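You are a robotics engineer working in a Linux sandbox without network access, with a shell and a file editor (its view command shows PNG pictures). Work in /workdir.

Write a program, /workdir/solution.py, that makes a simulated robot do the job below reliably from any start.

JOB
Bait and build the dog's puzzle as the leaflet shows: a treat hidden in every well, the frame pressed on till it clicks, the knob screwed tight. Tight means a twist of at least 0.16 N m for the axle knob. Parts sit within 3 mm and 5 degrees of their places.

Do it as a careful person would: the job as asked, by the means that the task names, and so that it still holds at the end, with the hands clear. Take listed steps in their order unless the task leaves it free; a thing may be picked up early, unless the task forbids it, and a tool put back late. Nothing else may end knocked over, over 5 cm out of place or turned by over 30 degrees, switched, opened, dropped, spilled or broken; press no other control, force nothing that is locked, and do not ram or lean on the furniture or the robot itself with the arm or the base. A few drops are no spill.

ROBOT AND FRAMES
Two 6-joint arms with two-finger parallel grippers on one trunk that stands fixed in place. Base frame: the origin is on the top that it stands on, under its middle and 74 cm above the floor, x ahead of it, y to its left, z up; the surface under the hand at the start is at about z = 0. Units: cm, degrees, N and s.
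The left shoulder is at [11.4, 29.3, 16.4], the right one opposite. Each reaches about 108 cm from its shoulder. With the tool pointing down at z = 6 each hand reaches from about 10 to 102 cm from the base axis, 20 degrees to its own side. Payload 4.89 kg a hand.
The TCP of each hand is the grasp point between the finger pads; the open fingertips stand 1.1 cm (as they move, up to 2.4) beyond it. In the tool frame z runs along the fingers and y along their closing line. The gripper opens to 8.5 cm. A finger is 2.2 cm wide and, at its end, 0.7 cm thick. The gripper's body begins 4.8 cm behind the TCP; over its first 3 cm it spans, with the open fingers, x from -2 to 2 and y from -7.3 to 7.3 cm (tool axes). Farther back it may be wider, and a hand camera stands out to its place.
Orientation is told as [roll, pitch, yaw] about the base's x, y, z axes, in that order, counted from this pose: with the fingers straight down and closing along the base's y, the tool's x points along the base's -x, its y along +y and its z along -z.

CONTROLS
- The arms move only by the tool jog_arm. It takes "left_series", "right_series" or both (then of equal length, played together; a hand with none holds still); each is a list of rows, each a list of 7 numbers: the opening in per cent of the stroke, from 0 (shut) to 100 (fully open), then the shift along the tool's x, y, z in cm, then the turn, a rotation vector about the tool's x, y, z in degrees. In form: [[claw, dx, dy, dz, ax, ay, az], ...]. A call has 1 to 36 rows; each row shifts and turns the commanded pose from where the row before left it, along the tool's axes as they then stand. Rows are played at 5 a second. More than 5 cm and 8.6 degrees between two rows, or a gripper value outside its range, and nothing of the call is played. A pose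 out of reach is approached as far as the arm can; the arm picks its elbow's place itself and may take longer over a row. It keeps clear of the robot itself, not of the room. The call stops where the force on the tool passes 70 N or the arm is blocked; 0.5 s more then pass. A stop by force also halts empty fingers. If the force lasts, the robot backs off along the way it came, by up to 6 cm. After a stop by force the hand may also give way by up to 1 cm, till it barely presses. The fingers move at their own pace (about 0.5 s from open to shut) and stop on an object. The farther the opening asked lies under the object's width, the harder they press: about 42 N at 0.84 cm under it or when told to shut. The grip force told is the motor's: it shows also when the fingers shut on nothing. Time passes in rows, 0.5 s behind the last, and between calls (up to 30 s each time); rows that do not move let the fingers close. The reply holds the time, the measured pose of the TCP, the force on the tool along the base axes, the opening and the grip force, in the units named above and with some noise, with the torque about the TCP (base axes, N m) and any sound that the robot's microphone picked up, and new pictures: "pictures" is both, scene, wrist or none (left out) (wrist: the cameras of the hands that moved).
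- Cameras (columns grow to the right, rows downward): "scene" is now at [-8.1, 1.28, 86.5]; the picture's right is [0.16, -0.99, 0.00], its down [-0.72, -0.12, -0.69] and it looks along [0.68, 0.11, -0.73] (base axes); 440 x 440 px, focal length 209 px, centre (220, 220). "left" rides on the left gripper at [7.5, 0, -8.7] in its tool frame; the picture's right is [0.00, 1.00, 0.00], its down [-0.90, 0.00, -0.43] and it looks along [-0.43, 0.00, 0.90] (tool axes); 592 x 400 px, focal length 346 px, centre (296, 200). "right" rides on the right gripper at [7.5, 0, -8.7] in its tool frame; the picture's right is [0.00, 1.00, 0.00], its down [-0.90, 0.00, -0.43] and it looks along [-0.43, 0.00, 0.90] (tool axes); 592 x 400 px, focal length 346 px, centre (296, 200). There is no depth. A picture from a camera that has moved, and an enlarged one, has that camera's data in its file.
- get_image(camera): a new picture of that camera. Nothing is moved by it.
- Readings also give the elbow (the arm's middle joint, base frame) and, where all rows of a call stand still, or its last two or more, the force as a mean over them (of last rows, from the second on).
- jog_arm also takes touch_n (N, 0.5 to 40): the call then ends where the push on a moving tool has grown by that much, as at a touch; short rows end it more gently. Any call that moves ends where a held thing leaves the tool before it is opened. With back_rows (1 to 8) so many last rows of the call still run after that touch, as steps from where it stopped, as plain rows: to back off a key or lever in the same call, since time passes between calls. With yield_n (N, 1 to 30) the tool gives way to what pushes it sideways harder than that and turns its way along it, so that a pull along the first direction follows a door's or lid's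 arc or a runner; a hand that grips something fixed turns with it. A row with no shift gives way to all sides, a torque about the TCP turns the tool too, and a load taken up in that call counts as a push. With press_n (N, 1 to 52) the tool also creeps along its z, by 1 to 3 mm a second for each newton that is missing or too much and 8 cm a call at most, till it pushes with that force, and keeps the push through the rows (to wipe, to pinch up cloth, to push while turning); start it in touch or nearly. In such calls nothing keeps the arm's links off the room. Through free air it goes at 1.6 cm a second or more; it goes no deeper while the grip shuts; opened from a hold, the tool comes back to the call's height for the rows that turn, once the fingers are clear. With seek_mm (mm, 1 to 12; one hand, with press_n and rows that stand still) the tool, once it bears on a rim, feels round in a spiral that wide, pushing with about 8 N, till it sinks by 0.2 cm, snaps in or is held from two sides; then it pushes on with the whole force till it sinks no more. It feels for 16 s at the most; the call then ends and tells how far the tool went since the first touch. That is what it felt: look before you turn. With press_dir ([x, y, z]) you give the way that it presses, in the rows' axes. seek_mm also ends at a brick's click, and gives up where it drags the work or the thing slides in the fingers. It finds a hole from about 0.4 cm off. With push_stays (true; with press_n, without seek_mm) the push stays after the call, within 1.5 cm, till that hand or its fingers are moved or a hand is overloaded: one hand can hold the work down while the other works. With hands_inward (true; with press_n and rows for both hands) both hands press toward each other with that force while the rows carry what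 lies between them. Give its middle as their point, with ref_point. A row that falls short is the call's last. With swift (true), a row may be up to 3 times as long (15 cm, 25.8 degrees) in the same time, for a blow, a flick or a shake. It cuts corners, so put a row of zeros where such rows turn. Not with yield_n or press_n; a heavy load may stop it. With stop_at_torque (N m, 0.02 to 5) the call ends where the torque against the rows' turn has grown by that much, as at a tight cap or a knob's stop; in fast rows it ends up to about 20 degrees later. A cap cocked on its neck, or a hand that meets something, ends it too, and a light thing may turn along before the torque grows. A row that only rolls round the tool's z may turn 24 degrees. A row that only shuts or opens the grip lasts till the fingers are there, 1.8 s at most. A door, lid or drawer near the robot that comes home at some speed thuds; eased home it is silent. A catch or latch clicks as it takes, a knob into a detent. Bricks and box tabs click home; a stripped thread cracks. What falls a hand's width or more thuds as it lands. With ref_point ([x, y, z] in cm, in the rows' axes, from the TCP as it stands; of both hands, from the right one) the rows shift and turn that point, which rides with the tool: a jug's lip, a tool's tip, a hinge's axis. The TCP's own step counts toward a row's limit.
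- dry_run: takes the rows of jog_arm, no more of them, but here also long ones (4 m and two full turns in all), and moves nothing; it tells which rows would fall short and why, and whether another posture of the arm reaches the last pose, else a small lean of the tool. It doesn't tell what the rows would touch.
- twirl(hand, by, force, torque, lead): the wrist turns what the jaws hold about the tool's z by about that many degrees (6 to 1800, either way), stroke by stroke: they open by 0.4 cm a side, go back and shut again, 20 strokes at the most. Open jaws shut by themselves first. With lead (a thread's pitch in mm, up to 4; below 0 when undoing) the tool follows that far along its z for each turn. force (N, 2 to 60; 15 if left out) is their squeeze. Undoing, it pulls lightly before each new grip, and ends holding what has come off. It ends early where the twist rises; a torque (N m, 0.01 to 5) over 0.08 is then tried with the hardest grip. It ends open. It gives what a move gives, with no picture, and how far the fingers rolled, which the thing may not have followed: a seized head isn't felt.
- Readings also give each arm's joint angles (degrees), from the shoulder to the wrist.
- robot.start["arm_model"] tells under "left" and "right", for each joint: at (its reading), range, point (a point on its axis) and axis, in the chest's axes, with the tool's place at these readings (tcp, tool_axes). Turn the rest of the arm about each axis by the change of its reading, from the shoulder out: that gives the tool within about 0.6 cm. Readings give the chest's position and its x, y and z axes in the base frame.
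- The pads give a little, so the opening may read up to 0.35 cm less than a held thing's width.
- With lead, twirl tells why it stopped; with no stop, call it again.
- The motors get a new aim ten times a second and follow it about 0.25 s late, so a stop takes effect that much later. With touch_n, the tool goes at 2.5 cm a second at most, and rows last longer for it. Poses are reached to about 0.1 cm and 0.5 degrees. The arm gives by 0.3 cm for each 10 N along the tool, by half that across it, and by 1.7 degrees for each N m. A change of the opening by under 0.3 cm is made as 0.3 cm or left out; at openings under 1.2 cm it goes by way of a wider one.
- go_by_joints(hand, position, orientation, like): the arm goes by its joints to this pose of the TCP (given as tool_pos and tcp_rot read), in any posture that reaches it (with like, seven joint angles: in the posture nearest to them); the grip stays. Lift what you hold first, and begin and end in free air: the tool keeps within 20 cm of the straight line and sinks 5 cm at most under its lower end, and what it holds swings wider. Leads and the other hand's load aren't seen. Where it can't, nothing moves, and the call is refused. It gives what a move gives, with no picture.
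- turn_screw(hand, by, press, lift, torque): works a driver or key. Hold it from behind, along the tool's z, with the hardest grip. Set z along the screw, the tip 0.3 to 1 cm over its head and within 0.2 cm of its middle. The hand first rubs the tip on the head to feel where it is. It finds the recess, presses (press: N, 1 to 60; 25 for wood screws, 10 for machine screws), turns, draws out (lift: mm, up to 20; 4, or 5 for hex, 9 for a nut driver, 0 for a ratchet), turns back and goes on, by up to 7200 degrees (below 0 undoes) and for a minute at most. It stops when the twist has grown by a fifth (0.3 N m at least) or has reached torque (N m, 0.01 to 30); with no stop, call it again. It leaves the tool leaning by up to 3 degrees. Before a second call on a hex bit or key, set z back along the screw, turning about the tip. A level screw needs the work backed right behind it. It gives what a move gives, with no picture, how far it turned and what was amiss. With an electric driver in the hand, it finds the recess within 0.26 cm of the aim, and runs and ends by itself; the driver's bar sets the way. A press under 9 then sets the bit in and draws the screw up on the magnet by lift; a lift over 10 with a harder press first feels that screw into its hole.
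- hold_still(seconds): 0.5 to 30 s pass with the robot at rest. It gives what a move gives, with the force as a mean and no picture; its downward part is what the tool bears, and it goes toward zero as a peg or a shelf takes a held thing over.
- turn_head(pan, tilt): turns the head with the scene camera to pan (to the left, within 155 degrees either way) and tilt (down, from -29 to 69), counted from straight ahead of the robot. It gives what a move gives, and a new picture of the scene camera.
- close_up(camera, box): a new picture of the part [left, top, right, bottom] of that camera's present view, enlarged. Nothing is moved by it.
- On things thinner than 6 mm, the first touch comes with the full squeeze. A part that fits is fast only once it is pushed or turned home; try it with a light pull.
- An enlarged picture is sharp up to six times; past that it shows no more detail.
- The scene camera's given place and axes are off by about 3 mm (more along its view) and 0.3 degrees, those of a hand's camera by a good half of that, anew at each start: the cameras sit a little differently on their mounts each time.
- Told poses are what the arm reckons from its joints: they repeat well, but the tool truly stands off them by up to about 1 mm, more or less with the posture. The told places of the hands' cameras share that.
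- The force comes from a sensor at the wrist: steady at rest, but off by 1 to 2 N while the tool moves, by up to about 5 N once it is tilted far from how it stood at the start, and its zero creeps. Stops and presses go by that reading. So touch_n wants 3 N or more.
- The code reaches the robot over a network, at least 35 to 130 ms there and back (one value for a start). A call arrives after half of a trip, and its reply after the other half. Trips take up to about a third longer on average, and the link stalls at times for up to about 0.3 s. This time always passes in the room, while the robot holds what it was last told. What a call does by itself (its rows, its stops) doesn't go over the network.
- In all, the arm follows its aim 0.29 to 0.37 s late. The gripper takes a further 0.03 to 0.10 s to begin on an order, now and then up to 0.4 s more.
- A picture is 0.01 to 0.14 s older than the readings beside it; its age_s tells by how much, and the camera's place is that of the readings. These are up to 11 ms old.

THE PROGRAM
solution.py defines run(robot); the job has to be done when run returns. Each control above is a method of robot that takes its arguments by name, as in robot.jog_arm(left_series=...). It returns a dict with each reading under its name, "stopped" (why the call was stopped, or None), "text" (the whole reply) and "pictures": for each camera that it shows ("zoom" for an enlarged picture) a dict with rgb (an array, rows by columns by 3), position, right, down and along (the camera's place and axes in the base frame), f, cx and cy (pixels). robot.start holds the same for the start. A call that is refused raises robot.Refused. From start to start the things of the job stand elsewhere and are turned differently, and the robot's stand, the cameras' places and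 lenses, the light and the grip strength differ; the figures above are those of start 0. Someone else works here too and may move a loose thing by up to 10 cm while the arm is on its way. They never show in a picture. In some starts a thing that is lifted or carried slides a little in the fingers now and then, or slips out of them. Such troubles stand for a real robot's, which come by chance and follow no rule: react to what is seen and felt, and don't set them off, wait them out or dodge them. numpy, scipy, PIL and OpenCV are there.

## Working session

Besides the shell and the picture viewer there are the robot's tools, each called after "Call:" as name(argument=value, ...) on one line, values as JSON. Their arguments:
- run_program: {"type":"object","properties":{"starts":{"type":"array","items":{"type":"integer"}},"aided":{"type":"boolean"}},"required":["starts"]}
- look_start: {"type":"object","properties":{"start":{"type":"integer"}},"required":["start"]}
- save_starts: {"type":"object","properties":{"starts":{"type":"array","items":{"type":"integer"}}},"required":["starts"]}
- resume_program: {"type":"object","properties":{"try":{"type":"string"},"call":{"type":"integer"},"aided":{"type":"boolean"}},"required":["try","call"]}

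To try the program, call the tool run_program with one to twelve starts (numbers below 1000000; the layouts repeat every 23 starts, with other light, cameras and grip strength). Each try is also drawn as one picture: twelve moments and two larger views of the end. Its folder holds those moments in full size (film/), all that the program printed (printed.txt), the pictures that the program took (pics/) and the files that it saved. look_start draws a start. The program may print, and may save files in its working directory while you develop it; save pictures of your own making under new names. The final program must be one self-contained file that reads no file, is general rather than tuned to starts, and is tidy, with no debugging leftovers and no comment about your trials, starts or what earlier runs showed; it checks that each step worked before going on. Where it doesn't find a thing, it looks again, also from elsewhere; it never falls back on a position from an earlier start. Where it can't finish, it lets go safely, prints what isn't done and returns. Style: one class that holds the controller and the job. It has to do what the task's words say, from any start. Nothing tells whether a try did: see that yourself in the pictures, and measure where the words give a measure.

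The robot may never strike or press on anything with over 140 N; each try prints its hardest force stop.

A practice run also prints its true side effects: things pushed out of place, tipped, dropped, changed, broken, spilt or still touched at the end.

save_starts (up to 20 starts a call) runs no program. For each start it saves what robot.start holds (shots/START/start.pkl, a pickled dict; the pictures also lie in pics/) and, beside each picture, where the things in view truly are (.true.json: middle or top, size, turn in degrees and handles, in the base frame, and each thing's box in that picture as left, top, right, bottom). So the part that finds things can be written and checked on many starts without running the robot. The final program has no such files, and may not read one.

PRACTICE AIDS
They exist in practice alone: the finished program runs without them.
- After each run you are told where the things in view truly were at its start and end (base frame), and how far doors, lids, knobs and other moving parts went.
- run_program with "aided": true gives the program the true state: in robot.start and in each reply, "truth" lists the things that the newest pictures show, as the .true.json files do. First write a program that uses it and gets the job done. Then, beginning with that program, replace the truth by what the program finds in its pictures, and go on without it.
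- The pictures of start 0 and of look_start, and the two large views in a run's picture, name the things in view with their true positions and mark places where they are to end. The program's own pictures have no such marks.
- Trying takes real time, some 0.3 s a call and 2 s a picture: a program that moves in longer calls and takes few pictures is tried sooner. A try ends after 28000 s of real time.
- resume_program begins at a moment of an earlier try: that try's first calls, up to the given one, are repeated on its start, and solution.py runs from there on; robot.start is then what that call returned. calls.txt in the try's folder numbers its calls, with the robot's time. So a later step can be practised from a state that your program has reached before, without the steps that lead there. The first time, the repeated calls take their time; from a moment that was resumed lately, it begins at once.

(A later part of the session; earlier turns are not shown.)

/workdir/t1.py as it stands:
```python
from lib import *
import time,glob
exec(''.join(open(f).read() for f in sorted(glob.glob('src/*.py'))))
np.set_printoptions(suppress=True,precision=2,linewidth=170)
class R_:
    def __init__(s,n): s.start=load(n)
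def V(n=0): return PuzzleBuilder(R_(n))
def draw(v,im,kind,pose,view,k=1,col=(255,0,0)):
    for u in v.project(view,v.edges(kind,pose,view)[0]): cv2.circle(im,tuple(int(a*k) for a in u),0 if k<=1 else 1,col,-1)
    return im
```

```bash
cd /workdir && cat lg.sh sm.sh t19.py dbg.py mk.py; ls runs/018_start37
```

```text
#!/bin/bash
# lg.sh RUN lo hi [grep]
awk -v a=$2 -v b=$3 '($1>=a && $1<=b) || $1!~/^[0-9]+$/' runs/$1/log.txt | grep -E "${4:-.}" | sed 's/ \(left\|right\) joints allow.*//; s/jog_arm //; s/ (\(left\|right\) hand): the force on the tool changed.*//' | cut -c1-${W:-230}
#!/bin/bash
# sm.sh RUNNO : troubles
for d in runs/$1_*; do r=${d#runs/}; echo "--- $r $(tail -1 $d/log.txt)"; W=${W:-150} ./lg.sh $r 0 9999 "STEP !!|sits.*False|lay_down|trace|stopped|out of reach|heard|feel_h|Error" | grep -v -E "'touch_n': (4|3)|heard: snap|torque asked for" | sed 's/ rot\[[^]]*\]//; s/ T\[[^]]*\]//; s/twirl {[^}]*}/twirl/'; done
import pickle,sys
for a in sys.argv[1:]:
    d,r=a.split(':'); lo,hi=map(int,r.split('-')); D=pickle.load(open(f'runs/{d}/dbg.pkl','rb')); print('---',d); t=0
    for k in range(lo,hi+1):
        n,o,r=D['replies'][k]
        if n=='jog_arm':
            print(k,'%.1f'%r['time_s'],'w',r['left_width'],'g',r['left_finger_force'],r['left_tool_pos'],r['left_contact_force'],(r['stopped'] or '')[:70],r.get('heard',''))


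# ======================= development wrapper
import pickle, time, traceback, base64, zlib
def _fmt(a):
    if isinstance(a, np.ndarray) and a.shape == (4, 4):
        u = a @ FINGERS_DOWN if a[2, 2] < -0.35 else a
        return '<%.2f %.2f %.2f y%.1f t%.1f>' % (*a[:3, 3], yaw_of(u), tilt_of(u))
    if isinstance(a, (float, np.floating)): return '%.2f' % a
    if isinstance(a, dict): return 'V%s' % a.get('n', '')
    if isinstance(a, (tuple, list, np.ndarray)): return '(' + ' '.join(_fmt(x) for x in a) + ')' if len(a) < 25 else '[%d]' % len(a)
    if callable(a) or hasattr(a, '__next__'): return '.'
    return str(a)
class _Robot:
    def __init__(s, r, log): s._r, s._log, s.n, s.start, s.Refused, s.replies = r, log, 0, r.start, r.Refused, {}
    def __getattr__(s, name):
        def f(**k):
            s.n += 1
            r = getattr(s._r, name)(**k)
            for p in r.get('pictures', {}).values(): p['n'] = s.n
            s.replies[s.n] = (name, {a: b for a, b in k.items() if 'series' not in a}, {a: b for a, b in r.items() if a != 'pictures'})
            o = {a: b for a, b in k.items() if 'series' not in a}
            if name == 'dry_run' and 'every' not in r['text']: s._log('* dry ' + r['text'][:110])
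            if name in ('jog_arm', 'twirl'):
                h = k.get('hand') or ('left' if 'left_series' in k else 'right')
                extra = [l for l in r['text'].split('\n') if l.strip() and not l.startswith(('left_', 'right_', 'chest', 'head pan', 'time_s', 'left joints', 'right joints'))]
                if o or r['stopped'] or extra:
                    s._log('* %s %s pos%s rot%s F%s T%s w%s g%s %s' % (name, o, *(r[h + q] for q in ('_tool_pos', '_tcp_rot', '_contact_force', '_wrist_torque', '_width', '_finger_force')), ' / '.join(extra)))
            return r
        return f
def run(robot):
    out = open('log.txt', 'w', buffering=1); depth = [0]; fits = []; states = {}; B = []
    def log(t): print('%4d %6.1f %s%s' % (R.n, B[0].now.get('time_s', 0) if B else 0, ' ' * depth[0], t), file=out)
    R = _Robot(robot, log)
    def state(b):
        d = {k: v for k, v in b.__dict__.items() if k not in ('robot', 'now', 'wide')}
        d['wide'] = {c: {k: v for k, v in w.items() if k not in ('colour', 'free')} for c, w in b.wide.items()}
        d['now'] = {k: v for k, v in b.now.items() if k.startswith(('left_', 'right_', 'time'))}
        return pickle.dumps({k: [tuple(p) for p in v] if k in ('loose', 'placed', 'mistaken', 'tried') else tuple(v) if k in ('load', 'stray') and v else v for k, v in d.items()})
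    class D(PuzzleBuilder):
        def develop(s, p, c):
            v = PuzzleBuilder.develop(s, p, c); v['n'] = p.get('n', 0); v['cam'] = c
            if B: states[v['n']] = state(s)
            return v
        def steps(s):
            for i, st in enumerate(PuzzleBuilder.steps(s), -4):
                if (i < 0 and not STATE) or (i >= int(FIRST) and (ONLY is None or i in ONLY)):
                    def go(*a, i=i, st=st):
                        log('=== STEP %d %s' % (i, st[0])); states.setdefault('step%d' % i, (R.n, state(s)))
                        try: st[1](*a)
                        except Exception as e: log('STEP !! %r' % e); raise
                    yield st[0], go, st[2]
    def wrap_(name):
        f = getattr(PuzzleBuilder, name)
        def g(s, *a, **k):
            quiet = name in ('fit', 'agreement') and getattr(g_, 'inside', 0)
            if quiet: return f(s, *a, **k)
            if name in ('best_fit', 'calibrate'): g_.inside = 1
            depth[0] += 1; t = time.process_time(); n0 = R.n
            try: r = f(s, *a, **k)
            except Unfinished as e:
                log('%s !! %s' % (name, e)); raise
            finally:
                depth[0] -= 1
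                if name in ('best_fit', 'calibrate'): g_.inside = 0
            t = time.process_time() - t
            if name in ('fit', 'best_fit'):
                fits.append((traceback.extract_stack()[-2].name, a[0], r if name == 'fit' else r[1], [{q: w for q, w in v.items() if q not in ('colour', 'free')} for v in a[2]]))
                a = (a[0], a[1] if name == 'fit' else '', a[2])
            if name == 'agreement': a = a[:1]
            if name == 'has_colour': a = ()
            if name in ('plan_grip', 'pick'): a = (a[0].kind,)
            extra = ''
            if name == 'survey': extra = '; '.join('%s %.1f %.1f %.2f' % (p.kind[:3], *p.pose[:2, 3], p.score) for p in s.loose)
            if name == 'settle': m = inverse(a[0]) @ s.tool(); extra = _fmt(m[:3, 3]) + _fmt(rotation_of(m))
            if name == 'calibrate': extra = _fmt(s.mount[s.hand][:3, 3]) + _fmt(rotation_of(s.mount[s.hand])) + _fmt(s.base)
            if name == "close_gently": extra = str([(r[2][s.hand + "_width"], r[2][s.hand + "_finger_force"]) for k, r in R.replies.items() if k > n0][1::2])
            if name in ("check_load", "pick") and s.load: extra = 'in hand ' + _fmt(FINGERS_DOWN @ s.load.in_hand) + ' w%s g%s' % (s.reading('width'), s.reading('finger_force'))
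            log('%s%s -> %s %s%s' % (name, _fmt(a), _fmt(r), extra, ' cpu%.1f' % t if t > 1.5 else ''))
            return r
        setattr(D, name, g)
    def g_(): pass
    for name in 'fit best_fit agreement find_base find_easel calibrate survey measure plan_grip free_place pick check_load lay_down insert sits slide_easel press_frame screw_knob settle feel_height locate trace has_colour close_gently inspect'.split() + EXTRA:
        if hasattr(PuzzleBuilder, name): wrap_(name)
    try:
        if STATE:
            b = D.__new__(D); b.__dict__.update(pickle.loads(zlib.decompress(base64.b64decode(STATE)))); b.robot = R; b.now.update(robot.start); b.at_rest = False; b.sounds = ''
            for k in ('loose', 'placed', 'mistaken', 'tried'): setattr(b, k, [Part(*p) for p in getattr(b, k, [])])
            b.load = b.load and Load(*b.load); b.fallen = getattr(b, 'fallen', None) or set(); b.stray = getattr(b, 'stray', None) and Part(*b.stray); b.easel_home = b.easel if b.easel_home is None else b.easel_home
        else: b = D(R)
        B.append(b); D.log = lambda s, t: log(t); b.build(); log('END')
    except Exception:
        log(traceback.format_exc()); print('EXC', traceback.format_exc()[-300:])
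    pickle.dump(dict(fits=fits, states=states, replies=R.replies), open('dbg.pkl', 'wb'))
"""mk.py [clean] | [only=1,2,3] [resume=RUNDIR:STEP]"""
import sys,glob,pickle,base64,zlib
src=''.join(open(f).read() for f in sorted(glob.glob('src/*.py')))
a=dict(x.split('=') if '=' in x else (x,1) for x in sys.argv[1:])
if 'clean' not in a:
    st,first=None,0
    if 'resume' in a:
        d,first=a['resume'].split(':'); S=pickle.load(open(f'runs/{d}/dbg.pkl','rb'))['states']; n,b=(first[1:],S[int(first[1:])]) if first[0]=='@' else S['step'+first]; first=0 if first[0]=='@' else first; st=base64.b64encode(zlib.compress(b)).decode(); print('resume at call',n)
    src+=open('dbg.py').read()+f"STATE={st!r}\nFIRST={first}\nONLY={'['+a['only']+']' if 'only' in a else None}\nEXTRA=[]\n"
if 'exp' in a: src+=open('exp.py').read()
compile(src,'s','exec'); open('solution.py','w').write(src)
calls.txt
dbg.pkl
film
film.png
log.txt
pics
printed.txt
solution.py
```

```bash
cd /workdir && W=260 ./lg.sh 018_start37 305 320; echo; W=260 ./lg.sh 018_start40 200 212; echo; W=260 ./lg.sh 018_start40 320 332; echo;  W=260 ./lg.sh 018_start40 355 366
```

```text
 306  365.7  fit(treat <49.44 49.23 0.97 y0.0 t0.0> (V306)) -> <49.45 49.27 0.96 y0.0 t0.0> 
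 306  365.7  agreement(treat) -> 0.95 
 308  366.7  * {'touch_n': 5} pos[49.46, 49.35, 3.65] rot[-0.3, 0.1, 30.1] F[-0.3, -0.4, 0.3] T[0.08, -0.05, 0.04] w4.16 g0.1 
 314  375.7   * {} pos[49.45, 49.35, 3.66] rot[-0.3, 0.1, 30.1] F[0.3, 0.4, 0.2] T[-0.02, 0.02, 0.04] w2.39 g0.0 stopped in row 2 (left hand): the held thing left the tool; the commanded pose is now the measured one

 200  232.5  fit(treat <64.45 30.24 0.99 y0.0 t0.0> (V200)) -> <64.45 30.24 0.97 y0.0 t0.0> 
 200  232.5  agreement(treat) -> 0.97 
 202  233.5  * {'touch_n': 5} pos[64.44, 30.27, 3.67] rot[-0.4, -0.1, 0.0] F[0.4, 0.6, 0.3] T[-0.1, 0.07, 0.0] w4.12 g0.1 
 208  242.2   * {} pos[64.44, 30.27, 3.68] rot[-0.4, -0.1, 0.0] F[0.4, 0.6, 0.3] T[-0.1, 0.08, 0.01] w2.4 g0.1 stopped in row 2 (left hand): the held thing left the tool; the commanded pose is now the measured one

 320  370.9  fit(treat <49.27 39.05 1.00 y0.0 t0.0> (V320)) -> <49.27 39.06 0.99 y-0.0 t0.1> 
 320  370.9  agreement(treat) -> 0.96 
 322  371.9  * {'touch_n': 5} pos[49.3, 39.09, 3.63] rot[0.0, 0.0, 14.8] F[0.9, -0.1, -0.4] T[0.0, 0.14, 0.01] w4.12 g0.0 
 328  380.5   * {} pos[49.3, 39.08, 3.64] rot[0.0, 0.0, 14.8] F[0.9, -0.3, -0.4] T[0.04, 0.14, 0.0] w2.64 g0.0 stopped in row 2 (left hand): the held thing left the tool; the commanded pose is now the measured one

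 356  412.6  * {'touch_n': 5} pos[61.33, 43.07, 2.74] rot[0.0, 39.3, 89.9] F[0.6, 0.0, 0.0] T[-0.02, 0.07, -0.02] w4.04 g0.1 
 362  421.3   * {} pos[61.34, 43.09, 2.75] rot[0.0, 39.2, 89.9] F[0.7, -0.1, -0.5] T[-0.06, 0.08, -0.03] w2.76 g0.1 stopped in row 2 (left hand): the held thing left the tool; the commanded pose is now the measured one
```

```bash
cd /workdir && python3 t19.py 018_start37:307-330 018_start40:201-224 018_start40:321-342 018_start40:355-372 018_start24:122-140 018_start27:244-258
```

```text
--- 018_start37
307 366.7 w 4.16 g 0.0 [49.5, 49.23, 6.65] [0.3, 0.0, 0.4]  
308 369.1 w 4.16 g 0.1 [49.46, 49.35, 3.65] [-0.3, -0.4, 0.3]  
309 370.4 w 2.95 g 0.0 [49.46, 49.35, 3.65] [0.0, 0.0, 0.3]  
310 371.7 w 2.52 g 1.5 [49.46, 49.35, 3.66] [0.0, 0.1, 0.1]  
311 372.8 w 3.0 g 0.1 [49.46, 49.35, 3.65] [0.2, 0.3, 0.3]  
312 374.2 w 2.52 g 1.0 [49.46, 49.35, 3.65] [-0.1, 0.1, 0.2]  
313 375.7 w 2.93 g 0.1 [49.45, 49.35, 3.65] [0.0, -0.4, 0.0]  
314 377.6 w 2.39 g 0.0 [49.45, 49.35, 3.66] [0.3, 0.4, 0.2] stopped in row 2 (left hand): the held thing left the tool; the comman 
315 378.9 w 2.93 g 0.1 [49.45, 49.35, 3.66] [0.0, 0.0, 0.0]  
316 380.4 w 2.32 g 0.1 [49.45, 49.35, 3.65] [-0.1, 0.2, 0.2]  
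317 381.5 w 2.93 g 0.2 [49.45, 49.35, 3.65] [0.1, 0.1, 0.0]  
318 382.9 w 2.32 g 0.0 [49.45, 49.35, 3.64] [0.2, 0.2, 0.3]  
319 384.2 w 2.93 g 0.0 [49.45, 49.35, 3.64] [-0.1, 0.3, 0.2]  
320 385.5 w 2.2 g 0.0 [49.44, 49.35, 3.64] [0.0, 0.2, 0.3]  
321 386.8 w 2.93 g 0.0 [49.44, 49.35, 3.63] [0.1, -0.1, 0.1]  
322 388.2 w 2.2 g 0.0 [49.44, 49.35, 3.63] [-0.2, -0.1, 0.2]  
323 389.5 w 3.4 g 0.0 [49.44, 49.35, 3.63] [0.3, 0.1, 0.5]  
324 391.0 w 3.4 g 0.1 [49.43, 49.35, 8.14] [0.0, -0.4, -0.4]  
326 392.3 w 8.53 g 0.0 [49.44, 49.31, 15.71] [0.5, -0.3, -0.7]  
327 394.0 w 8.53 g 0.0 [61.79, 47.49, 15.7] [-0.3, -0.2, -0.1]  
--- 018_start40
201 233.5 w 4.12 g 0.1 [64.44, 30.24, 6.7] [0.5, 0.4, 0.1]  
202 235.8 w 4.12 g 0.1 [64.44, 30.27, 3.67] [0.4, 0.6, 0.3]  
203 237.1 w 2.92 g 0.0 [64.44, 30.27, 3.67] [0.1, 0.5, 0.1]  
204 238.3 w 2.56 g 1.7 [64.44, 30.27, 3.66] [0.2, 0.7, 0.1]  
205 239.6 w 2.96 g 0.0 [64.44, 30.27, 3.66] [0.0, 0.6, 0.3]  
206 240.9 w 2.52 g 2.4 [64.44, 30.27, 3.66] [0.3, 0.8, 0.4]  
207 242.2 w 2.92 g 0.0 [64.44, 30.27, 3.66] [0.4, 0.7, 0.2]  
208 243.8 w 2.4 g 0.1 [64.44, 30.27, 3.68] [0.4, 0.6, 0.3] stopped in row 2 (left hand): the held thing left the tool; the comman 
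209 245.0 w 2.92 g 0.0 [64.44, 30.27, 3.67] [0.4, 0.4, 0.3]  
210 246.3 w 2.32 g 0.1 [64.44, 30.27, 3.67] [0.4, 0.5, 0.4]  
211 247.6 w 2.92 g 0.0 [64.43, 30.27, 3.67] [0.4, 0.4, 0.3]  
212 248.9 w 2.32 g 0.0 [64.43, 30.27, 3.67] [0.5, 0.7, 0.6]  
213 250.2 w 2.92 g 0.1 [64.43, 30.27, 3.66] [0.4, 0.6, 0.5]  
214 251.5 w 2.28 g 2.4 [64.43, 30.27, 3.66] [0.3, 0.6, 0.6]  
215 252.8 w 2.96 g 0.0 [64.43, 30.27, 3.66] [0.2, 0.3, 0.1]  
216 254.1 w 2.28 g 2.5 [64.43, 30.26, 3.66] [0.1, 0.0, 0.7]  
217 255.6 w 2.28 g 3.0 [64.4, 30.23, 6.62] [0.6, 0.3, -1.0]  
218 256.5 w 2.28 g 2.8 [64.39, 30.26, 7.46] [0.4, 0.2, -0.6]  
219 258.8 w 2.28 g 3.0 [44.19, 6.12, 7.4] [0.7, 0.3, 0.0]  
223 261.1 w 2.28 g 2.7 [44.13, 6.18, 6.51] [0.2, 0.2, -0.4]  
224 262.8 w 2.28 g 3.1 [44.05, 6.31, 6.45] [0.5, 0.5, -0.5]  
--- 018_start40
321 371.9 w 4.12 g 0.0 [49.28, 39.07, 6.7] [0.1, 0.3, -0.4]  
322 374.2 w 4.12 g 0.0 [49.3, 39.09, 3.63] [0.9, -0.1, -0.4]  
323 375.5 w 2.92 g 0.0 [49.3, 39.09, 3.63] [1.0, -0.4, -0.6]  
324 376.8 w 2.56 g 1.1 [49.31, 39.08, 3.63] [0.6, -0.2, -0.3]  
325 378.3 w 2.96 g 0.1 [49.3, 39.09, 3.63] [0.8, -0.3, -0.4]  
326 379.4 w 2.52 g 1.7 [49.31, 39.09, 3.63] [0.7, -0.1, -0.4]  
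327 380.5 w 3.0 g 0.2 [49.31, 39.08, 3.63] [0.9, -0.1, -0.4]  
328 382.1 w 2.64 g 0.0 [49.3, 39.08, 3.64] [0.9, -0.3, -0.4] stopped in row 2 (left hand): the held thing left the tool; the comman 
329 383.4 w 2.92 g 0.1 [49.3, 39.08, 3.64] [0.8, -0.2, -0.6]  
330 384.5 w 2.32 g 0.1 [49.3, 39.08, 3.64] [1.0, 0.1, -0.6]  
331 385.8 w 2.92 g 0.1 [49.3, 39.08, 3.64] [0.6, -0.2, -0.3]  
332 387.1 w 2.32 g 0.0 [49.3, 39.08, 3.63] [0.8, -0.3, -0.3]  
333 388.3 w 2.92 g 0.1 [49.3, 39.08, 3.63] [0.6, -0.2, -0.4]  
334 389.8 w 2.24 g 0.0 [49.3, 39.08, 3.62] [0.6, -0.1, -0.4]  
335 390.9 w 2.92 g 0.1 [49.3, 39.07, 3.62] [1.0, 0.0, -0.4]  
336 392.0 w 2.24 g 0.2 [49.31, 39.07, 3.62] [0.8, -0.2, -0.9]  
337 393.3 w 3.44 g 0.1 [49.31, 39.07, 3.61] [0.8, -0.1, -0.5]  
338 394.8 w 3.44 g 0.0 [49.26, 39.05, 8.11] [0.3, -0.3, -0.8]  
340 396.0 w 8.52 g 0.1 [49.29, 39.08, 15.75] [0.4, 0.7, -0.4]  
341 397.3 w 8.52 g 0.2 [59.23, 41.62, 15.65] [0.2, -0.1, -1.2]  
--- 018_start40
355 412.6 w 4.04 g 0.0 [61.33, 45.02, 5.12] [0.3, 0.4, -0.1]  
356 414.9 w 4.04 g 0.1 [61.33, 43.07, 2.74] [0.6, 0.0, 0.0]  
357 416.1 w 2.96 g 0.1 [61.33, 43.08, 2.74] [0.6, 0.0, -0.4]  
358 417.4 w 2.52 g 1.2 [61.33, 43.08, 2.74] [0.5, -0.1, -0.5]  
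359 418.7 w 3.0 g 0.0 [61.33, 43.08, 2.74] [0.5, 0.3, -0.5]  
360 420.0 w 2.52 g 1.0 [61.33, 43.08, 2.73] [0.5, 0.0, -0.3]  
361 421.3 w 2.92 g 0.1 [61.33, 43.08, 2.73] [0.6, 0.0, -0.4]  
362 422.8 w 2.76 g 0.1 [61.34, 43.09, 2.75] [0.7, -0.1, -0.5] stopped in row 2 (left hand): the held thing left the tool; the comman 
363 423.9 w 2.96 g 0.1 [61.34, 43.09, 2.75] [0.7, 0.0, -0.5]  
364 425.0 w 2.36 g 0.1 [61.34, 43.1, 2.75] [0.7, 0.0, -0.5]  
365 426.3 w 2.96 g 0.0 [61.34, 43.1, 2.75] [0.6, 0.0, -0.4]  
366 427.5 w 2.28 g 0.1 [61.34, 43.1, 2.75] [0.7, 0.1, -0.5]  
367 428.8 w 2.96 g 0.1 [61.34, 43.1, 2.75] [0.6, -0.1, -0.3]  
368 430.1 w 2.28 g 0.0 [61.34, 43.1, 2.75] [0.7, 0.1, -0.2]  
369 431.2 w 2.96 g 0.1 [61.34, 43.1, 2.75] [0.6, 0.3, -0.3]  
370 432.5 w 2.2 g 0.8 [61.34, 43.1, 2.75] [0.6, -0.1, -0.2]  
371 433.8 w 3.4 g 0.1 [61.34, 43.1, 2.75] [0.7, 0.1, -0.4]  
372 435.3 w 3.4 g 0.0 [61.33, 45.94, 6.2] [0.0, -0.1, -0.2]  
--- 018_start24
123 149.2 w 4.12 g 0.0 [63.87, 29.37, 6.68] [-0.1, -0.1, 0.4]  
124 151.4 w 4.12 g 0.1 [63.86, 29.35, 3.63] [0.1, -0.1, 0.5]  
125 152.7 w 2.92 g 0.0 [63.86, 29.35, 3.63] [0.1, -0.1, 0.6]  
126 153.9 w 2.56 g 1.5 [63.86, 29.35, 3.63] [0.2, -0.1, 0.9]  
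127 155.2 w 2.95 g 0.1 [63.86, 29.35, 3.63] [0.1, -0.1, 0.6]  
128 156.5 w 2.52 g 2.1 [63.86, 29.35, 3.63] [-0.1, -0.2, 0.6]  
129 157.7 w 2.92 g 0.0 [63.86, 29.35, 3.63] [0.2, -0.2, 0.5]  
130 159.2 w 3.19 g 3.2 [63.86, 29.35, 3.65] [0.1, 0.0, 0.7] stopped in row 2 (left hand): the held thing left the tool; the comman 
131 160.4 w 4.39 g 0.0 [63.86, 29.35, 3.65] [0.1, -0.1, 0.5]  
132 161.9 w 4.39 g 0.1 [63.83, 29.36, 8.16] [-0.1, 0.1, 0.0]  
134 163.1 w 8.52 g 0.2 [63.88, 29.35, 15.67] [0.2, 0.0, 0.1]  
135 164.3 w 8.52 g 0.1 [55.71, 35.06, 15.66] [0.0, -0.5, 0.6]  
140 168.7 w 4.12 g 0.0 [57.19, 35.09, 15.66] [-0.1, -0.3, 0.4]  
--- 018_start27
244 282.0 w 4.13 g 0.0 [58.82, 39.35, 3.67] [-0.5, -0.1, -0.2]  
245 283.3 w 2.92 g 0.1 [58.82, 39.35, 3.66] [-0.5, -0.2, -0.1]  
246 284.4 w 2.57 g 0.8 [58.82, 39.35, 3.66] [-0.6, 0.0, 0.1]  
247 285.5 w 2.97 g 0.0 [58.82, 39.35, 3.66] [-0.7, -0.1, 0.0]  
248 286.8 w 2.51 g 1.9 [58.82, 39.35, 3.66] [-0.5, -0.1, 0.0]  
249 287.9 w 2.92 g 0.0 [58.82, 39.35, 3.65] [-0.6, -0.1, -0.1]  
250 289.2 w 2.51 g 1.8 [58.82, 39.35, 3.66] [-0.6, -0.3, -0.1]  
251 290.5 w 3.0 g 0.1 [58.82, 39.35, 3.65] [-0.6, 0.0, 0.0]  
252 292.4 w 2.43 g 2.2 [58.82, 39.35, 3.67] [-0.8, 0.1, 0.0] stopped in row 2 (left hand): the held thing left the tool; the comman 
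253 293.5 w 2.92 g 0.0 [58.82, 39.35, 3.66] [-0.7, -0.1, 0.0]  
254 294.8 w 2.43 g 2.6 [58.82, 39.35, 3.67] [-0.7, 0.0, 0.1]  
255 296.3 w 2.43 g 3.4 [58.83, 39.32, 6.69] [-0.7, 0.1, -0.4]  
256 297.2 w 2.43 g 2.9 [58.77, 39.32, 8.17] [-0.6, 0.3, -0.9]  
257 300.5 w 2.43 g 2.9 [50.06, 13.07, 8.19] [-0.4, 0.0, -0.4]  
```

```bash
cd /workdir && grep -h "close_gently" runs/018_*/log.txt | cut -c1-200; for r in runs/018_*; do echo $r $(grep -c close_gently $r/log.txt); done
```

```text
  91  118.4  close_gently(2.60) -> None [(2.56, 2.4), (2.52, 3.7)]
 130  159.2  close_gently(2.60) -> None [(2.56, 1.5), (2.52, 2.1), (3.19, 3.2)]
 149  179.9  close_gently(2.60) -> None [(2.56, 0.9), (2.52, 3.4)]
 186  219.2  close_gently(2.60) -> None [(2.52, 2.2), (2.52, 3.1)]
 228  264.2  close_gently(2.60) -> None [(2.56, 1.4), (2.52, 2.6)]
 253  292.9  close_gently(2.60) -> None [(2.56, 1.3), (2.52, 2.7)]
 297  343.1  close_gently(2.60) -> None [(2.56, 0.4), (2.52, 2.1), (2.48, 3.5)]
 323  375.0  close_gently(2.60) -> None [(2.56, 1.7), (2.52, 2.3), (2.52, 3.5)]
 365  423.4  close_gently(2.60) -> None [(2.52, 1.7), (2.44, 6.4)]
 389  452.0  close_gently(2.60) -> None [(2.56, 1.4), (2.52, 2.6)]
 704  819.1  close_gently(2.60) -> None [(2.56, 1.7), (2.52, 3.0)]
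 849  980.2  close_gently(2.60) -> None [(2.48, 0.2), (2.48, 0.0), (2.4, 0.0), (2.4, 0.0), (2.35, 1.0), (2.33, 2.8)]
  94  121.3  close_gently(2.60) -> None [(2.57, 0.9), (2.51, 1.7), (2.51, 3.1)]
 135  163.9  close_gently(2.60) -> None [(2.57, 1.5), (2.57, 2.2), (2.51, 2.8)]
 174  205.8  close_gently(2.60) -> None [(2.57, 1.1), (2.51, 2.3), (2.51, 2.8)]
 211  245.7  close_gently(2.60) -> None [(2.57, 0.8), (2.51, 2.6)]
 254  294.8  close_gently(2.60) -> None [(2.57, 0.8), (2.51, 1.9), (2.51, 1.8), (2.43, 2.2), (2.43, 2.6)]
 291  338.3  close_gently(2.60) -> None [(2.57, 1.6), (2.51, 2.6)]
  90  118.1  close_gently(2.60) -> None [(2.56, 1.1), (2.52, 2.6)]
 127  157.3  close_gently(2.60) -> None [(2.56, 2.4), (2.52, 3.3)]
 164  196.3  close_gently(2.60) -> None [(2.56, 2.3), (2.52, 2.6)]
 201  237.4  close_gently(2.60) -> None [(2.52, 1.6), (2.52, 2.6)]
 238  280.5  close_gently(2.60) -> None [(2.56, 1.5), (2.52, 2.9)]
 277  325.6  close_gently(2.60) -> None [(2.52, 0.8), (2.52, 2.4), (2.48, 3.3)]
 614  731.6  close_gently(2.60) -> None [(2.56, 1.5), (2.56, 3.1)]
 690  826.9  close_gently(2.60) -> None [(2.52, 1.8), (2.52, 3.1)]
  92  126.2  close_gently(2.60) -> None [(2.56, 1.5), (2.52, 2.5)]
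 129  166.4  close_gently(2.60) -> None [(2.56, 1.5), (2.52, 3.4)]
 166  206.8  close_gently(2.60) -> None [(2.56, 1.8), (2.52, 3.4)]
 205  249.6  close_gently(2.60) -> None [(2.56, 1.3), (2.52, 2.3), (2.52, 3.6)]
 252  299.7  close_gently(2.60) -> None [(2.52, 0.5), (2.48, 1.6), (2.48, 3.4)]
 275  331.9  close_gently(2.60) -> None [(2.52, 2.5)]
 322  388.2  close_gently(2.60) -> None [(2.52, 1.5), (2.52, 1.0), (2.39, 0.0), (2.32, 0.1), (2.32, 0.0), (2.2, 0.0), (2.2, 0.0)]
 341  409.8  close_gently(2.60) -> None [(2.52, 1.5), (2.52, 2.7)]
 718  869.8  close_gently(2.60) -> None [(2.52, 1.7), (2.52, 3.4)]
 742  898.8  close_gently(2.60) -> None [(2.52, 1.6), (2.52, 2.7)]
  83  105.7  close_gently(2.60) -> None [(2.56, 1.4), (2.52, 2.2), (2.52, 3.2)]
 130  152.8  close_gently(2.60) -> None [(2.52, 0.6), (2.52, 1.9), (2.48, 2.9)]
 169  201.1  close_gently(2.60) -> None [(2.56, 1.5), (2.48, 6.1)]
 216  254.1  close_gently(2.60) -> None [(2.56, 1.7), (2.52, 2.4), (2.4, 0.1), (2.32, 0.1), (2.32, 0.0), (2.28, 2.4), (2.28, 2.5)]
 253  294.8  close_gently(2.60) -> None [(2.52, 1.5), (2.52, 2.9)]
 290  337.8  close_gently(2.60) -> None [(2.56, 0.7), (2.52, 2.6)]
 336  392.0  close_gently(2.60) -> None [(2.56, 1.1), (2.52, 1.7), (2.64, 0.0), (2.32, 0.1), (2.32, 0.0), (2.24, 0.0), (2.24, 0.2)]
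 370  432.5  close_gently(2.60) -> None [(2.52, 1.2), (2.52, 1.0), (2.76, 0.1), (2.36, 0.1), (2.28, 0.1), (2.28, 0.0), (2.2, 0.8)]
 391  458.5  close_gently(2.60) -> None [(2.52, 0.8), (2.48, 2.3), (2.48, 3.6)]
  81  105.9  close_gently(2.60) -> None [(2.57, 0.5), (2.54, 2.0), (2.54, 2.8)]
 120  146.5  close_gently(2.60) -> None [(2.57, 1.1), (2.57, 2.1), (2.54, 2.9)]
 154  180.9  close_gently(2.60) -> None [(2.57, 1.6), (2.54, 3.1)]
 193  223.3  close_gently(2.60) -> None [(2.57, 0.4), (2.54, 2.3), (2.5, 3.4)]
 233  269.3  close_gently(2.60) -> None [(2.57, 1.9), (2.54, 1.6), (2.54, 2.8)]
 272  314.0  close_gently(2.60) -> None [(2.57, 0.8), (2.54, 2.1), (2.54, 3.1)]
 658  728.0  close_gently(2.60) -> None [(2.57, 1.6), (2.54, 3.3)]
runs/018_start24 12
runs/018_start27 6
runs/018_start33 8
runs/018_start37 10
runs/018_start40 9
runs/018_start44 7
```

```bash
cd /workdir && sed -n 308,318p runs/018_start37/calls.txt | cut -c1-250; grep -h "pick(treat" runs/017_*/log.txt runs/01[2-6]_*/log.txt | sed 's/.*in hand//' | awk '{print $(NF-1),$NF}' | tr '\n' ';' ; echo; for r in runs/01[2-7]_*; do echo $r $(grep -h "pick(treat" $r/log.txt | grep -o "w[0-9.]* g[0-9.]*" | tr '\n' ';'); done
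```

```text
308 369.1 s jog_arm
309 370.4 s jog_arm
310 371.7 s jog_arm
311 372.8 s jog_arm
312 374.2 s jog_arm
313 375.7 s jog_arm
314 377.6 s jog_arm
315 378.9 s jog_arm
316 380.4 s jog_arm
317 381.5 s jog_arm
318 382.9 s jog_arm
w2.48 g6.1;w2.48 g6.3;w2.44 g5.5;w2.48 g5.0;w2.44 g7.3;w2.48 g7.7;w2.44 g5.7;w2.48 g5.4;w2.48 g6.9;w2.48 g8.9;w2.48 g9.5;w2.44 g7.3;w2.44 g8.0;w2.48 g6.7;w2.44 g6.6;w2.48 g8.3;w2.48 g9.2;w2.48 g7.5;w2.48 g8.6;w2.48 g7.3;w2.48 g8.2;w2.48 g8.0;w2.48 g8.6;w2.48 g8.5;w2.44 g8.1;w2.48 g8.1;w2.44 g9.4;w2.48 g7.5;w2.44 g9.7;w2.39 g9.3;w2.44 g7.1;w2.44 g9.6;w2.44 g10.0;w2.44 g9.3;w2.48 g5.6;w2.48 g7.8;w2.48 g6.4;w2.48 g9.5;w2.48 g6.6;w2.48 g6.3;w2.48 g9.1;w2.48 g9.1;w2.48 g7.4;w2.52 g6.2;w2.48 g6.2;w2.48 g5.1;w2.48 g5.3;w2.48 g5.5;w2.48 g5.0;w2.52 g5.5;w2.48 g6.2;w2.52 g5.6;w2.48 g6.0;w2.48 g5.5;w2.48 g8.0;w2.48 g8.3;w2.44 g9.3;w2.48 g8.8;w2.48 g7.1;w2.48 g7.5;w2.44 g8.8;w2.48 g10.7;w2.48 g7.5;w2.47 g8.8;w2.47 g8.0;w2.47 g7.8;w2.47 g5.4;w2.48 g5.6;w2.44 g8.0;w2.48 g8.8;w2.48 g5.4;w2.48 g6.0;w2.48 g6.9;w2.48 g9.1;w2.52 g5.8;
runs/012_start2 w2.48 g6.2;w2.52 g5.6;
runs/012_start4 w2.48 g6.0;
runs/012_start8 w2.48 g5.5;w2.48 g8.0;
runs/013_start2
runs/014_start12 w2.48 g8.3;w2.44 g9.3;w2.48 g8.8;w2.48 g7.1;w2.48 g7.5;w2.44 g8.8;w2.48 g10.7;w2.48 g7.5;
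runs/014_start14 w2.47 g8.8;w2.47 g8.0;w2.47 g7.8;w2.47 g5.4;
runs/014_start4 w2.48 g5.6;w2.44 g8.0;w2.48 g8.8;w2.48 g5.4;w2.48 g6.0;w2.48 g6.9;w2.48 g9.1;w2.52 g5.8;
runs/015_start2
runs/016_start4
runs/017_start23 w2.48 g6.1;w2.48 g6.3;w2.44 g5.5;w2.48 g5.0;w2.44 g7.3;w2.48 g7.7;w2.44 g5.7;w2.48 g5.4;
runs/017_start24 w2.48 g6.9;w2.48 g8.9;w2.48 g9.5;w2.44 g7.3;w2.44 g8.0;w2.48 g6.7;w2.44 g6.6;w2.48 g8.3;
runs/017_start36 w2.48 g9.2;w2.48 g7.5;w2.48 g8.6;w2.48 g7.3;w2.48 g8.2;w2.48 g8.0;w2.48 g8.6;w2.48 g8.5;w2.44 g8.1;w2.48 g8.1;
runs/017_start37 w2.44 g9.4;w2.48 g7.5;w2.44 g9.7;w2.39 g9.3;w2.44 g7.1;w2.44 g9.6;w2.44 g10.0;
runs/017_start42 w2.44 g9.3;w2.48 g5.6;w2.48 g7.8;w2.48 g6.4;w2.48 g9.5;w2.48 g6.6;w2.48 g6.3;w2.48 g9.1;w2.48 g9.1;
runs/017_start43 w2.48 g7.4;w2.52 g6.2;w2.48 g6.2;w2.48 g5.1;w2.48 g5.3;w2.48 g5.5;w2.48 g5.0;w2.52 g5.5;
```

```bash
cd /workdir && grep -n "left the tool" runs/017_*/log.txt runs/01[2-6]_*/log.txt | sed 's/ rot\[[^]]*\]//; s/ T\[[^]]*\]//' | cut -c1-170
```

```text
runs/017_start23/log.txt:223: 379  451.6  * jog_arm {} pos[49.99, 8.05, 7.12] F[0.4, 0.3, -0.3] w4.0 g0.0 stopped in row 3 (right hand): the held thing left the tool; the
runs/017_start23/log.txt:431: 704  841.5  * jog_arm {'touch_n': 4} pos[60.41, -30.04, 4.43] F[-1.1, 1.6, -0.2] w1.76 g0.2 stopped in row 12 (right hand): the held thing l
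runs/017_start24/log.txt:262: 441  510.9  * jog_arm {} pos[50.02, 2.94, 7.15] F[0.7, -0.2, 2.8] w3.89 g0.5 stopped in row 2 (right hand): the held thing left the tool; th
runs/017_start36/log.txt:236: 402  471.9  * jog_arm {} pos[49.94, 8.05, 14.27] F[-0.3, -0.4, 0.5] w4.84 g0.1 stopped in row 12 (right hand): the held thing left the tool;
runs/017_start36/log.txt:266: 460  543.5  * jog_arm {} pos[50.0, 7.96, 7.56] F[-1.0, -0.5, -0.2] w3.96 g0.1 stopped in row 4 (right hand): the held thing left the tool; t
runs/017_start36/log.txt:442: 715  804.2  * jog_arm {} pos[54.6, 13.35, 11.45] F[0.5, 0.6, -0.8] w2.2 g0.0 stopped in row 11 (left hand): the held thing left the tool; th
runs/017_start37/log.txt:75: 155  190.2  * jog_arm {} pos[57.54, 34.03, 3.65] F[0.2, 0.1, 0.2] w2.28 g0.0 stopped in row 2 (left hand): the held thing left the tool; the 
runs/017_start37/log.txt:254: 427  509.3  * jog_arm {} pos[64.57, -21.9, 6.08] F[-0.1, 0.3, 0.2] w4.84 g0.2 stopped in row 3 (right hand): the held thing left the tool; t
runs/017_start37/log.txt:411: 680  810.8  * jog_arm {} pos[34.09, 34.31, 3.1] F[0.4, -0.5, -0.3] w2.24 g0.1 stopped in row 2 (left hand): the held thing left the tool; th
runs/017_start42/log.txt:251: 421  488.4  * jog_arm {} pos[50.17, -1.93, 7.19] F[-0.7, -0.6, 1.5] w4.0 g0.2 stopped in row 3 (right hand): the held thing left the tool; t
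runs/017_start43/log.txt:234: 395  470.1  * jog_arm {} pos[50.15, 13.02, 7.14] F[-0.1, 1.2, 1.0] w3.88 g0.2 stopped in row 5 (right hand): the held thing left the tool; t
runs/014_start4/log.txt:243: 423  486.3  * jog_arm {} pos[45.07, 12.9, 7.43] F[-0.4, 0.4, -0.1] w3.88 g0.0 stopped in row 4 (right hand): the held thing left the tool; th
```

```bash
cd /workdir && cat exp.py; cat ed.py; cat ov.py ov2.py
```

```text
def _exp(self):
    kind = KIND; level = {'orange cup': 0, 'lid': 4}[kind]
    seat = shift(*PIN_HOLE, level)
    self.pick(self.locate(kind), seat)
    def tool_at(h): return self.base @ shift(z=h - level) @ seat @ inverse(self.load.in_hand)
    self.travel(tool_at(8.7))
    for how in ('plain', 'yield'):
        for off in ((0, 0), (.12, 0), (-.12, 0), (0, .12), (0, -.12), (.19, 0), (-.19, 0)):
            self.check_load(); self.follow_base()
            self.log('=== %s %s' % (how, off))
            self.settle(shift(*off) @ tool_at(7.7))
            for _ in range(3):
                left = self.tool()[2, 3] - tool_at(level + 0.3)[2, 3]
                if left < .2: break
                self.move(shift(z=-left) @ self.tool(), .25, **({'touch_n': 6} if how == 'plain' else {'touch_n': 6, 'yield_n': 2}))
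            self.move(shift(z=tool_at(8.7)[2, 3] - self.tool()[2, 3]) @ self.tool(), .4)
            self.move(tool_at(8.7))
PuzzleBuilder.build = _exp
KIND = 'orange cup'
import re,glob
def sub(a,b):
    hits=[f for f in glob.glob('src/*.py') if a in open(f).read()]
    assert len(hits)==1 and open(hits[0]).read().count(a)==1,(hits,a)
    s=open(hits[0]).read(); open(hits[0],'w').write(s.replace(a,b))
def method(name,new):
    """replace a whole method (with decorator)"""
    for f in glob.glob('src/*.py'):
        s=open(f).read()
        m=re.search(r'(    @staticmethod\n)?    def %s\(.*?(?=\n    @staticmethod|\n    def |\n    # -----|\n\ndef |\n\Z)'%name,s,re.S)
        if m:
            open(f,'w').write(s[:m.start()]+new.strip('\n')+'\n'+s[m.end():] if new.strip() else s[:m.start()]+s[m.end()+1:]); return
    raise KeyError(name)
"""ov.py RUN [from to] [callers]: overlay of fits"""
from t1 import *
def loadrun(d):
    D=pickle.load(open(f'runs/{d}/dbg.pkl','rb')); D['d']=d; return D
def pic(D,n):
    fs=sorted(glob.glob(f"runs/{D['d']}/pics/*.png"),key=lambda g:int(g.split('/')[-1].split('_')[0]))
    ns=[k for k,r in D['replies'].items() if r[0] in('get_image','close_up','turn_head')]
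    return loadpic(fs[len(fs)-len(ns)+ns.index(n)])
def at(D,n):
    b=PuzzleBuilder.__new__(PuzzleBuilder); b.__dict__.update(pickle.loads(D['states'][n]))
    for k in('loose','placed','mistaken'): setattr(b,k,[Part(*p) for p in getattr(b,k)])
    if b.load: b.load=Load(*b.load)
    return b
def viewat(D,n,cam=None):
    b=at(D,n); return b.develop(pic(D,n),cam or b.hand)
def montage(ims,cols=5,name='pics/z1.png'):
    ims=ims+[ims[0]*0]*(-len(ims)%cols); save(name,np.vstack([np.hstack(ims[i:i+cols]) for i in range(0,len(ims),cols)]))
def tile(D,n,cam,kind,pose,label,W=370):
    b=at(D,n); p=pic(D,n); view=b.develop(p,cam); k=min(W/p['rgb'].shape[1],W/1.48/p['rgb'].shape[0])
    im=p['rgb'].copy(); e=cv2.morphologyEx(view['free'],cv2.MORPH_GRADIENT,np.ones((2,2)))>0; im[e]=(0,160,255)
    im=cv2.resize(im,None,fx=k,fy=k,interpolation=cv2.INTER_AREA)
    for u in b.project(view,b.edges(kind,pose,view)[0]): cv2.circle(im,tuple(int((a*k-.5)*16) for a in u),10,(255,0,255) if kind in('treat','orange cup','yellow cup','lid','base','ring') else (0,255,0),-1,cv2.LINE_AA,4)
    c=np.zeros((int(W/1.48)+1,W,3),np.uint8); c[:im.shape[0],:im.shape[1]]=im; cv2.putText(c,f'{n} {label}',(3,13),0,.45,(0,255,255)); return c
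if __name__=='__main__':
    import os; os.system('rm -f pics/z1.png'); ims=[]; lo,hi=map(int,sys.argv[2:4]); sel=sys.argv[4:]
    for d in sys.argv[1].split(','):
        D=loadrun(d)
        for who,kind,pose,views in D['fits']:
            if sel and not any(all(w in (who,kind) for w in q.split('+')) for q in sel): continue
            ims+=[(D,v['n'],v['cam'],kind,pose,d[-7:]+' '+who) for v in views if lo<=v['n']<=hi]
    ims=ims[:30]; W,cols=(592,min(3,len(ims))) if len(ims)<=9 else (370,5)
    montage([tile(*i,W=W) for i in ims],cols)
"""ov2.py RUN:lo-hi[:kind] ... -> last fit per picture"""
from ov import *
out=[]
for a in sys.argv[1:]:
    d,r,*k=a.split(':'); lo,hi=map(int,r.split('-')); D=loadrun(d); ims=[]
    for who,kind,pose,views in D['fits']:
        if (kind in k if k else kind not in('base','mat')):
            ims+=[(v['n'],(D,v['n'],v['cam'],kind,pose,d[-7:]+' '+who)) for v in views if lo<=v['n']<=hi]
    out+=list(dict(ims).values())
out=out[:20]; montage([tile(*i) for i in out],min(4,len(out)))
```

```bash
cd /workdir && cat > solution.py <<'E'
def run(robot):
    out=open('log.txt','w',buffering=1)
    def go(w,dz=0,n=2,dx=0):
        return robot.jog_arm(left_series=[[100*w/8.5,dx,0,dz,0,0,0]]*n)
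    def s(r): return '%.2f/%.1f%s'%(r['left_width'],r['left_finger_force'],'!' if r['stopped'] else '')
    for wide,cmd,n in ((4.1,2.52,15),(2.95,2.52,15),(4.1,2.48,25),(2.95,2.48,25),(4.1,2.45,20),(2.95,2.45,20),(4.1,2.40,12),(2.95,2.40,12)):
        res=[]
        for i in range(n):
            t=go(wide)['time_s']; r=go(cmd); res.append(s(r)+'(%.1f)'%(r['time_s']-t))
            if r['stopped']: break
        print(wide,cmd,' '.join(res),file=out)
        if r['stopped']: break
        res=[s(go(cmd,-1,3))]+[s(go(cmd,0,3,d)) for d in (3,-3,3,-3)]+[s(robot.hold_still(seconds=2)) for _ in range(2)]+[s(go(cmd,0.5,6))]
        print('   carry',' '.join(res),file=out)
E
```

```text
(no output)
```

Call:
resume_program(try="018_start37", call=308)

```text
start 37: the program ran to its end; ended at 774 s after 294 calls; force stops 0; side effects: sniff treat broken; picture: runs/019_start37/film.png
truly, at the start (base frame, cm): swivel cup middle [49.2, -36.1, 1.8], turned -172.0 degrees; swivel cup middle [43.8, -22.5, 2.0], turned 90.0 degrees; swivel lid middle [43.8, -14.5, 1.5], turned 90.0 degrees; lock pin middle [55.5, -15.5, 5.1], turned 90.0 degrees; puzzle slider middle [49.5, 32.0, 2.4], turned 90.0 degrees; puzzle slider middle [49.5, 41.5, 2.4], turned 90.0 degrees; hiding cone middle [41.0, 29.0, 3.3], turned 90.0 degrees; hiding cone middle [42.7, 39.1, 3.3], turned -176.0 degrees; hiding cone middle [41.0, 45.4, 3.3], turned 90.0 degrees; round dog treat middle [57.8, 28.0, 1.6], turned 90.0 degrees; round dog treat middle [57.5, 34.0, 1.6], turned 90.0 degrees; round dog treat middle [49.4, 49.2, 1.6], turned -138.0 degrees; round dog treat middle [65.7, 28.4, 1.6], turned -115.0 degrees; round dog treat middle [63.8, 34.3, 1.6], turned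 90.0 degrees; round dog treat middle [63.1, 48.3, 1.6], turned 68.0 degrees; axle knob middle [57.1, -36.3, 1.3], turned 27.0 degrees
truly, at the end (base frame, cm): swivel cup middle [49.2, -36.1, 1.8], turned -172.0 degrees; swivel cup middle [43.8, -22.5, 2.0], turned 90.0 degrees; swivel lid middle [43.8, -14.5, 1.5], turned 90.0 degrees; spacer ring middle [35.3, -23.6, 1.0], turned 152.0 degrees; lock pin middle [55.5, -15.5, 5.1], turned 90.0 degrees; puzzle slider middle [49.5, 32.0, 2.4], turned 90.0 degrees; puzzle slider middle [49.5, 41.5, 2.4], turned 90.0 degrees; hiding cone middle [41.0, 29.0, 3.3], turned 90.0 degrees; hiding cone middle [42.7, 39.1, 3.3], turned -176.0 degrees; hiding cone middle [39.2, 43.9, 3.3], turned 99.0 degrees; round dog treat middle [55.7, 16.2, 2.4], turned 75.0 degrees; round dog treat middle [44.1, 16.2, 2.4], turned 75.0 degrees; round dog treat middle [54.9, 8.0, 2.4], turned 20.0 degrees; round dog treat middle [49.3, 49.2, 1.6], turned -138.0 degrees; round dog treat middle [49.9, 18.8, 2.4], turned -131.0 degrees; round dog treat middle [45.0, 8.1, 2.4], turned 30.0 degrees
```

```bash
cd /workdir && cat runs/019_start37/log.txt
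```

```text
4.1 2.52 2.56/0.0(1.3) 2.56/0.2(1.3) 2.56/0.0(1.7) 2.56/0.1(1.3) 2.56/0.1(1.3) 2.56/0.0(1.4) 2.56/0.0(1.3) 2.56/0.2(1.4) 2.56/0.1(1.3) 2.56/0.0(1.4) 2.56/0.1(1.3) 2.56/0.0(1.3) 2.56/0.0(1.3) 2.56/0.0(1.7) 2.56/0.2(1.3)
   carry 2.56/0.1 2.56/0.0 2.56/0.1 2.56/0.1 2.56/0.0 2.56/0.0 2.56/0.1 2.56/0.0
2.95 2.52 2.56/0.1(1.1) 2.56/0.0(1.3) 2.56/0.0(1.4) 2.56/0.1(1.3) 2.56/0.0(1.3) 2.56/0.1(1.3) 2.56/0.1(1.4) 2.56/0.2(1.3) 2.56/0.0(1.4) 2.56/0.1(1.3) 2.56/0.0(1.1) 2.56/0.0(1.4) 2.56/0.0(1.3) 2.56/0.0(1.3) 2.56/0.0(1.1)
   carry 2.56/0.0 2.56/0.0 2.56/0.1 2.56/0.1 2.56/0.1 2.56/0.0 2.56/0.0 2.56/0.0
4.1 2.48 2.52/1.2(1.3) 2.52/1.2(1.3) 2.56/0.9(1.4) 2.48/2.1(1.3) 2.52/1.3(1.4) 2.52/0.5(1.3) 2.56/0.4(1.3) 2.48/1.7(1.3) 2.52/1.3(1.3) 2.52/1.1(1.4) 2.56/0.4(1.3) 2.48/1.7(1.4) 2.52/1.1(1.3) 2.52/0.8(1.3) 2.56/0.9(1.3) 2.48/1.4(1.3) 2.52/1.2(1.4) 2.52/1.5(1.3) 2.56/0.2(1.4) 2.48/1.8(1.3) 2.52/1.5(1.6) 2.52/0.9(1.3) 2.56/0.6(1.4) 2.48/2.0(1.4) 2.52/1.1(1.3)
   carry 2.52/1.7 2.52/0.6 2.52/1.1 2.52/1.0 2.52/1.3 2.52/1.0 2.52/0.8 2.52/0.9
2.95 2.48 2.52/1.2(1.3) 2.56/0.1(1.3) 2.48/1.8(1.1) 2.52/0.7(1.4) 2.52/1.0(1.3) 2.56/0.6(1.3) 2.48/2.0(1.4) 2.52/0.6(1.1) 2.52/0.8(1.4) 2.56/0.4(1.4) 2.48/2.4(1.3) 2.52/0.8(1.4) 2.52/0.9(1.1) 2.56/0.2(1.3) 2.48/2.3(1.1) 2.52/1.1(1.3) 2.52/0.8(1.3) 2.56/0.4(1.1) 2.48/2.0(1.3) 2.52/1.3(1.4) 2.52/1.5(1.3) 2.56/0.4(1.4) 2.48/1.9(1.3) 2.52/0.8(1.4) 2.52/1.2(1.1)
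   carry 2.52/1.1 2.52/1.4 2.52/1.1 2.52/1.3 2.52/1.4 2.52/0.6 2.52/1.6 2.52/0.8
4.1 2.45 2.48/2.2(1.3) 2.52/1.5(1.4) 2.48/2.7(1.3) 2.52/2.0(1.4) 2.52/1.2(1.3) 2.48/2.6(1.4) 2.52/1.5(1.3) 2.44/7.8(1.6) 2.52/1.4(1.3) 2.48/2.9(1.4) 2.52/1.4(1.4) 2.44/7.1(1.5) 2.52/1.6(1.4) 2.48/3.1(1.3) 2.52/1.6(1.3) 2.44/6.9(1.5) 2.52/1.4(1.3) 2.48/2.2(1.5) 2.52/1.3(1.3) 2.52/0.7(1.4)
   carry 2.52/1.4 2.52/0.7 2.52/1.2 2.52/0.9 2.52/0.9 2.52/1.0 2.52/0.5 2.52/1.2
2.95 2.45 2.48/2.7(1.3) 2.52/1.9(1.1) 2.52/0.8(1.3) 2.48/2.6(1.1) 2.52/1.7(1.3) 2.52/1.2(1.1) 2.48/2.2(1.3) 2.52/1.5(1.3) 2.52/1.2(1.3) 2.48/2.2(1.4) 2.52/1.7(1.2) 2.52/1.0(1.3) 2.48/2.6(1.4) 2.52/1.9(1.3) 2.52/0.6(1.4) 2.48/2.8(1.3) 2.52/1.4(1.3) 2.52/1.0(1.1) 2.48/2.3(1.3) 2.52/1.3(1.3)
   carry 2.52/1.6 2.52/1.3 2.52/1.3 2.52/1.9 2.52/1.1 2.52/1.1 2.52/1.3 2.52/1.4
4.1 2.4 2.48/3.1(1.3) 2.48/3.5(1.3) 2.39/0.0!(1.6)
```

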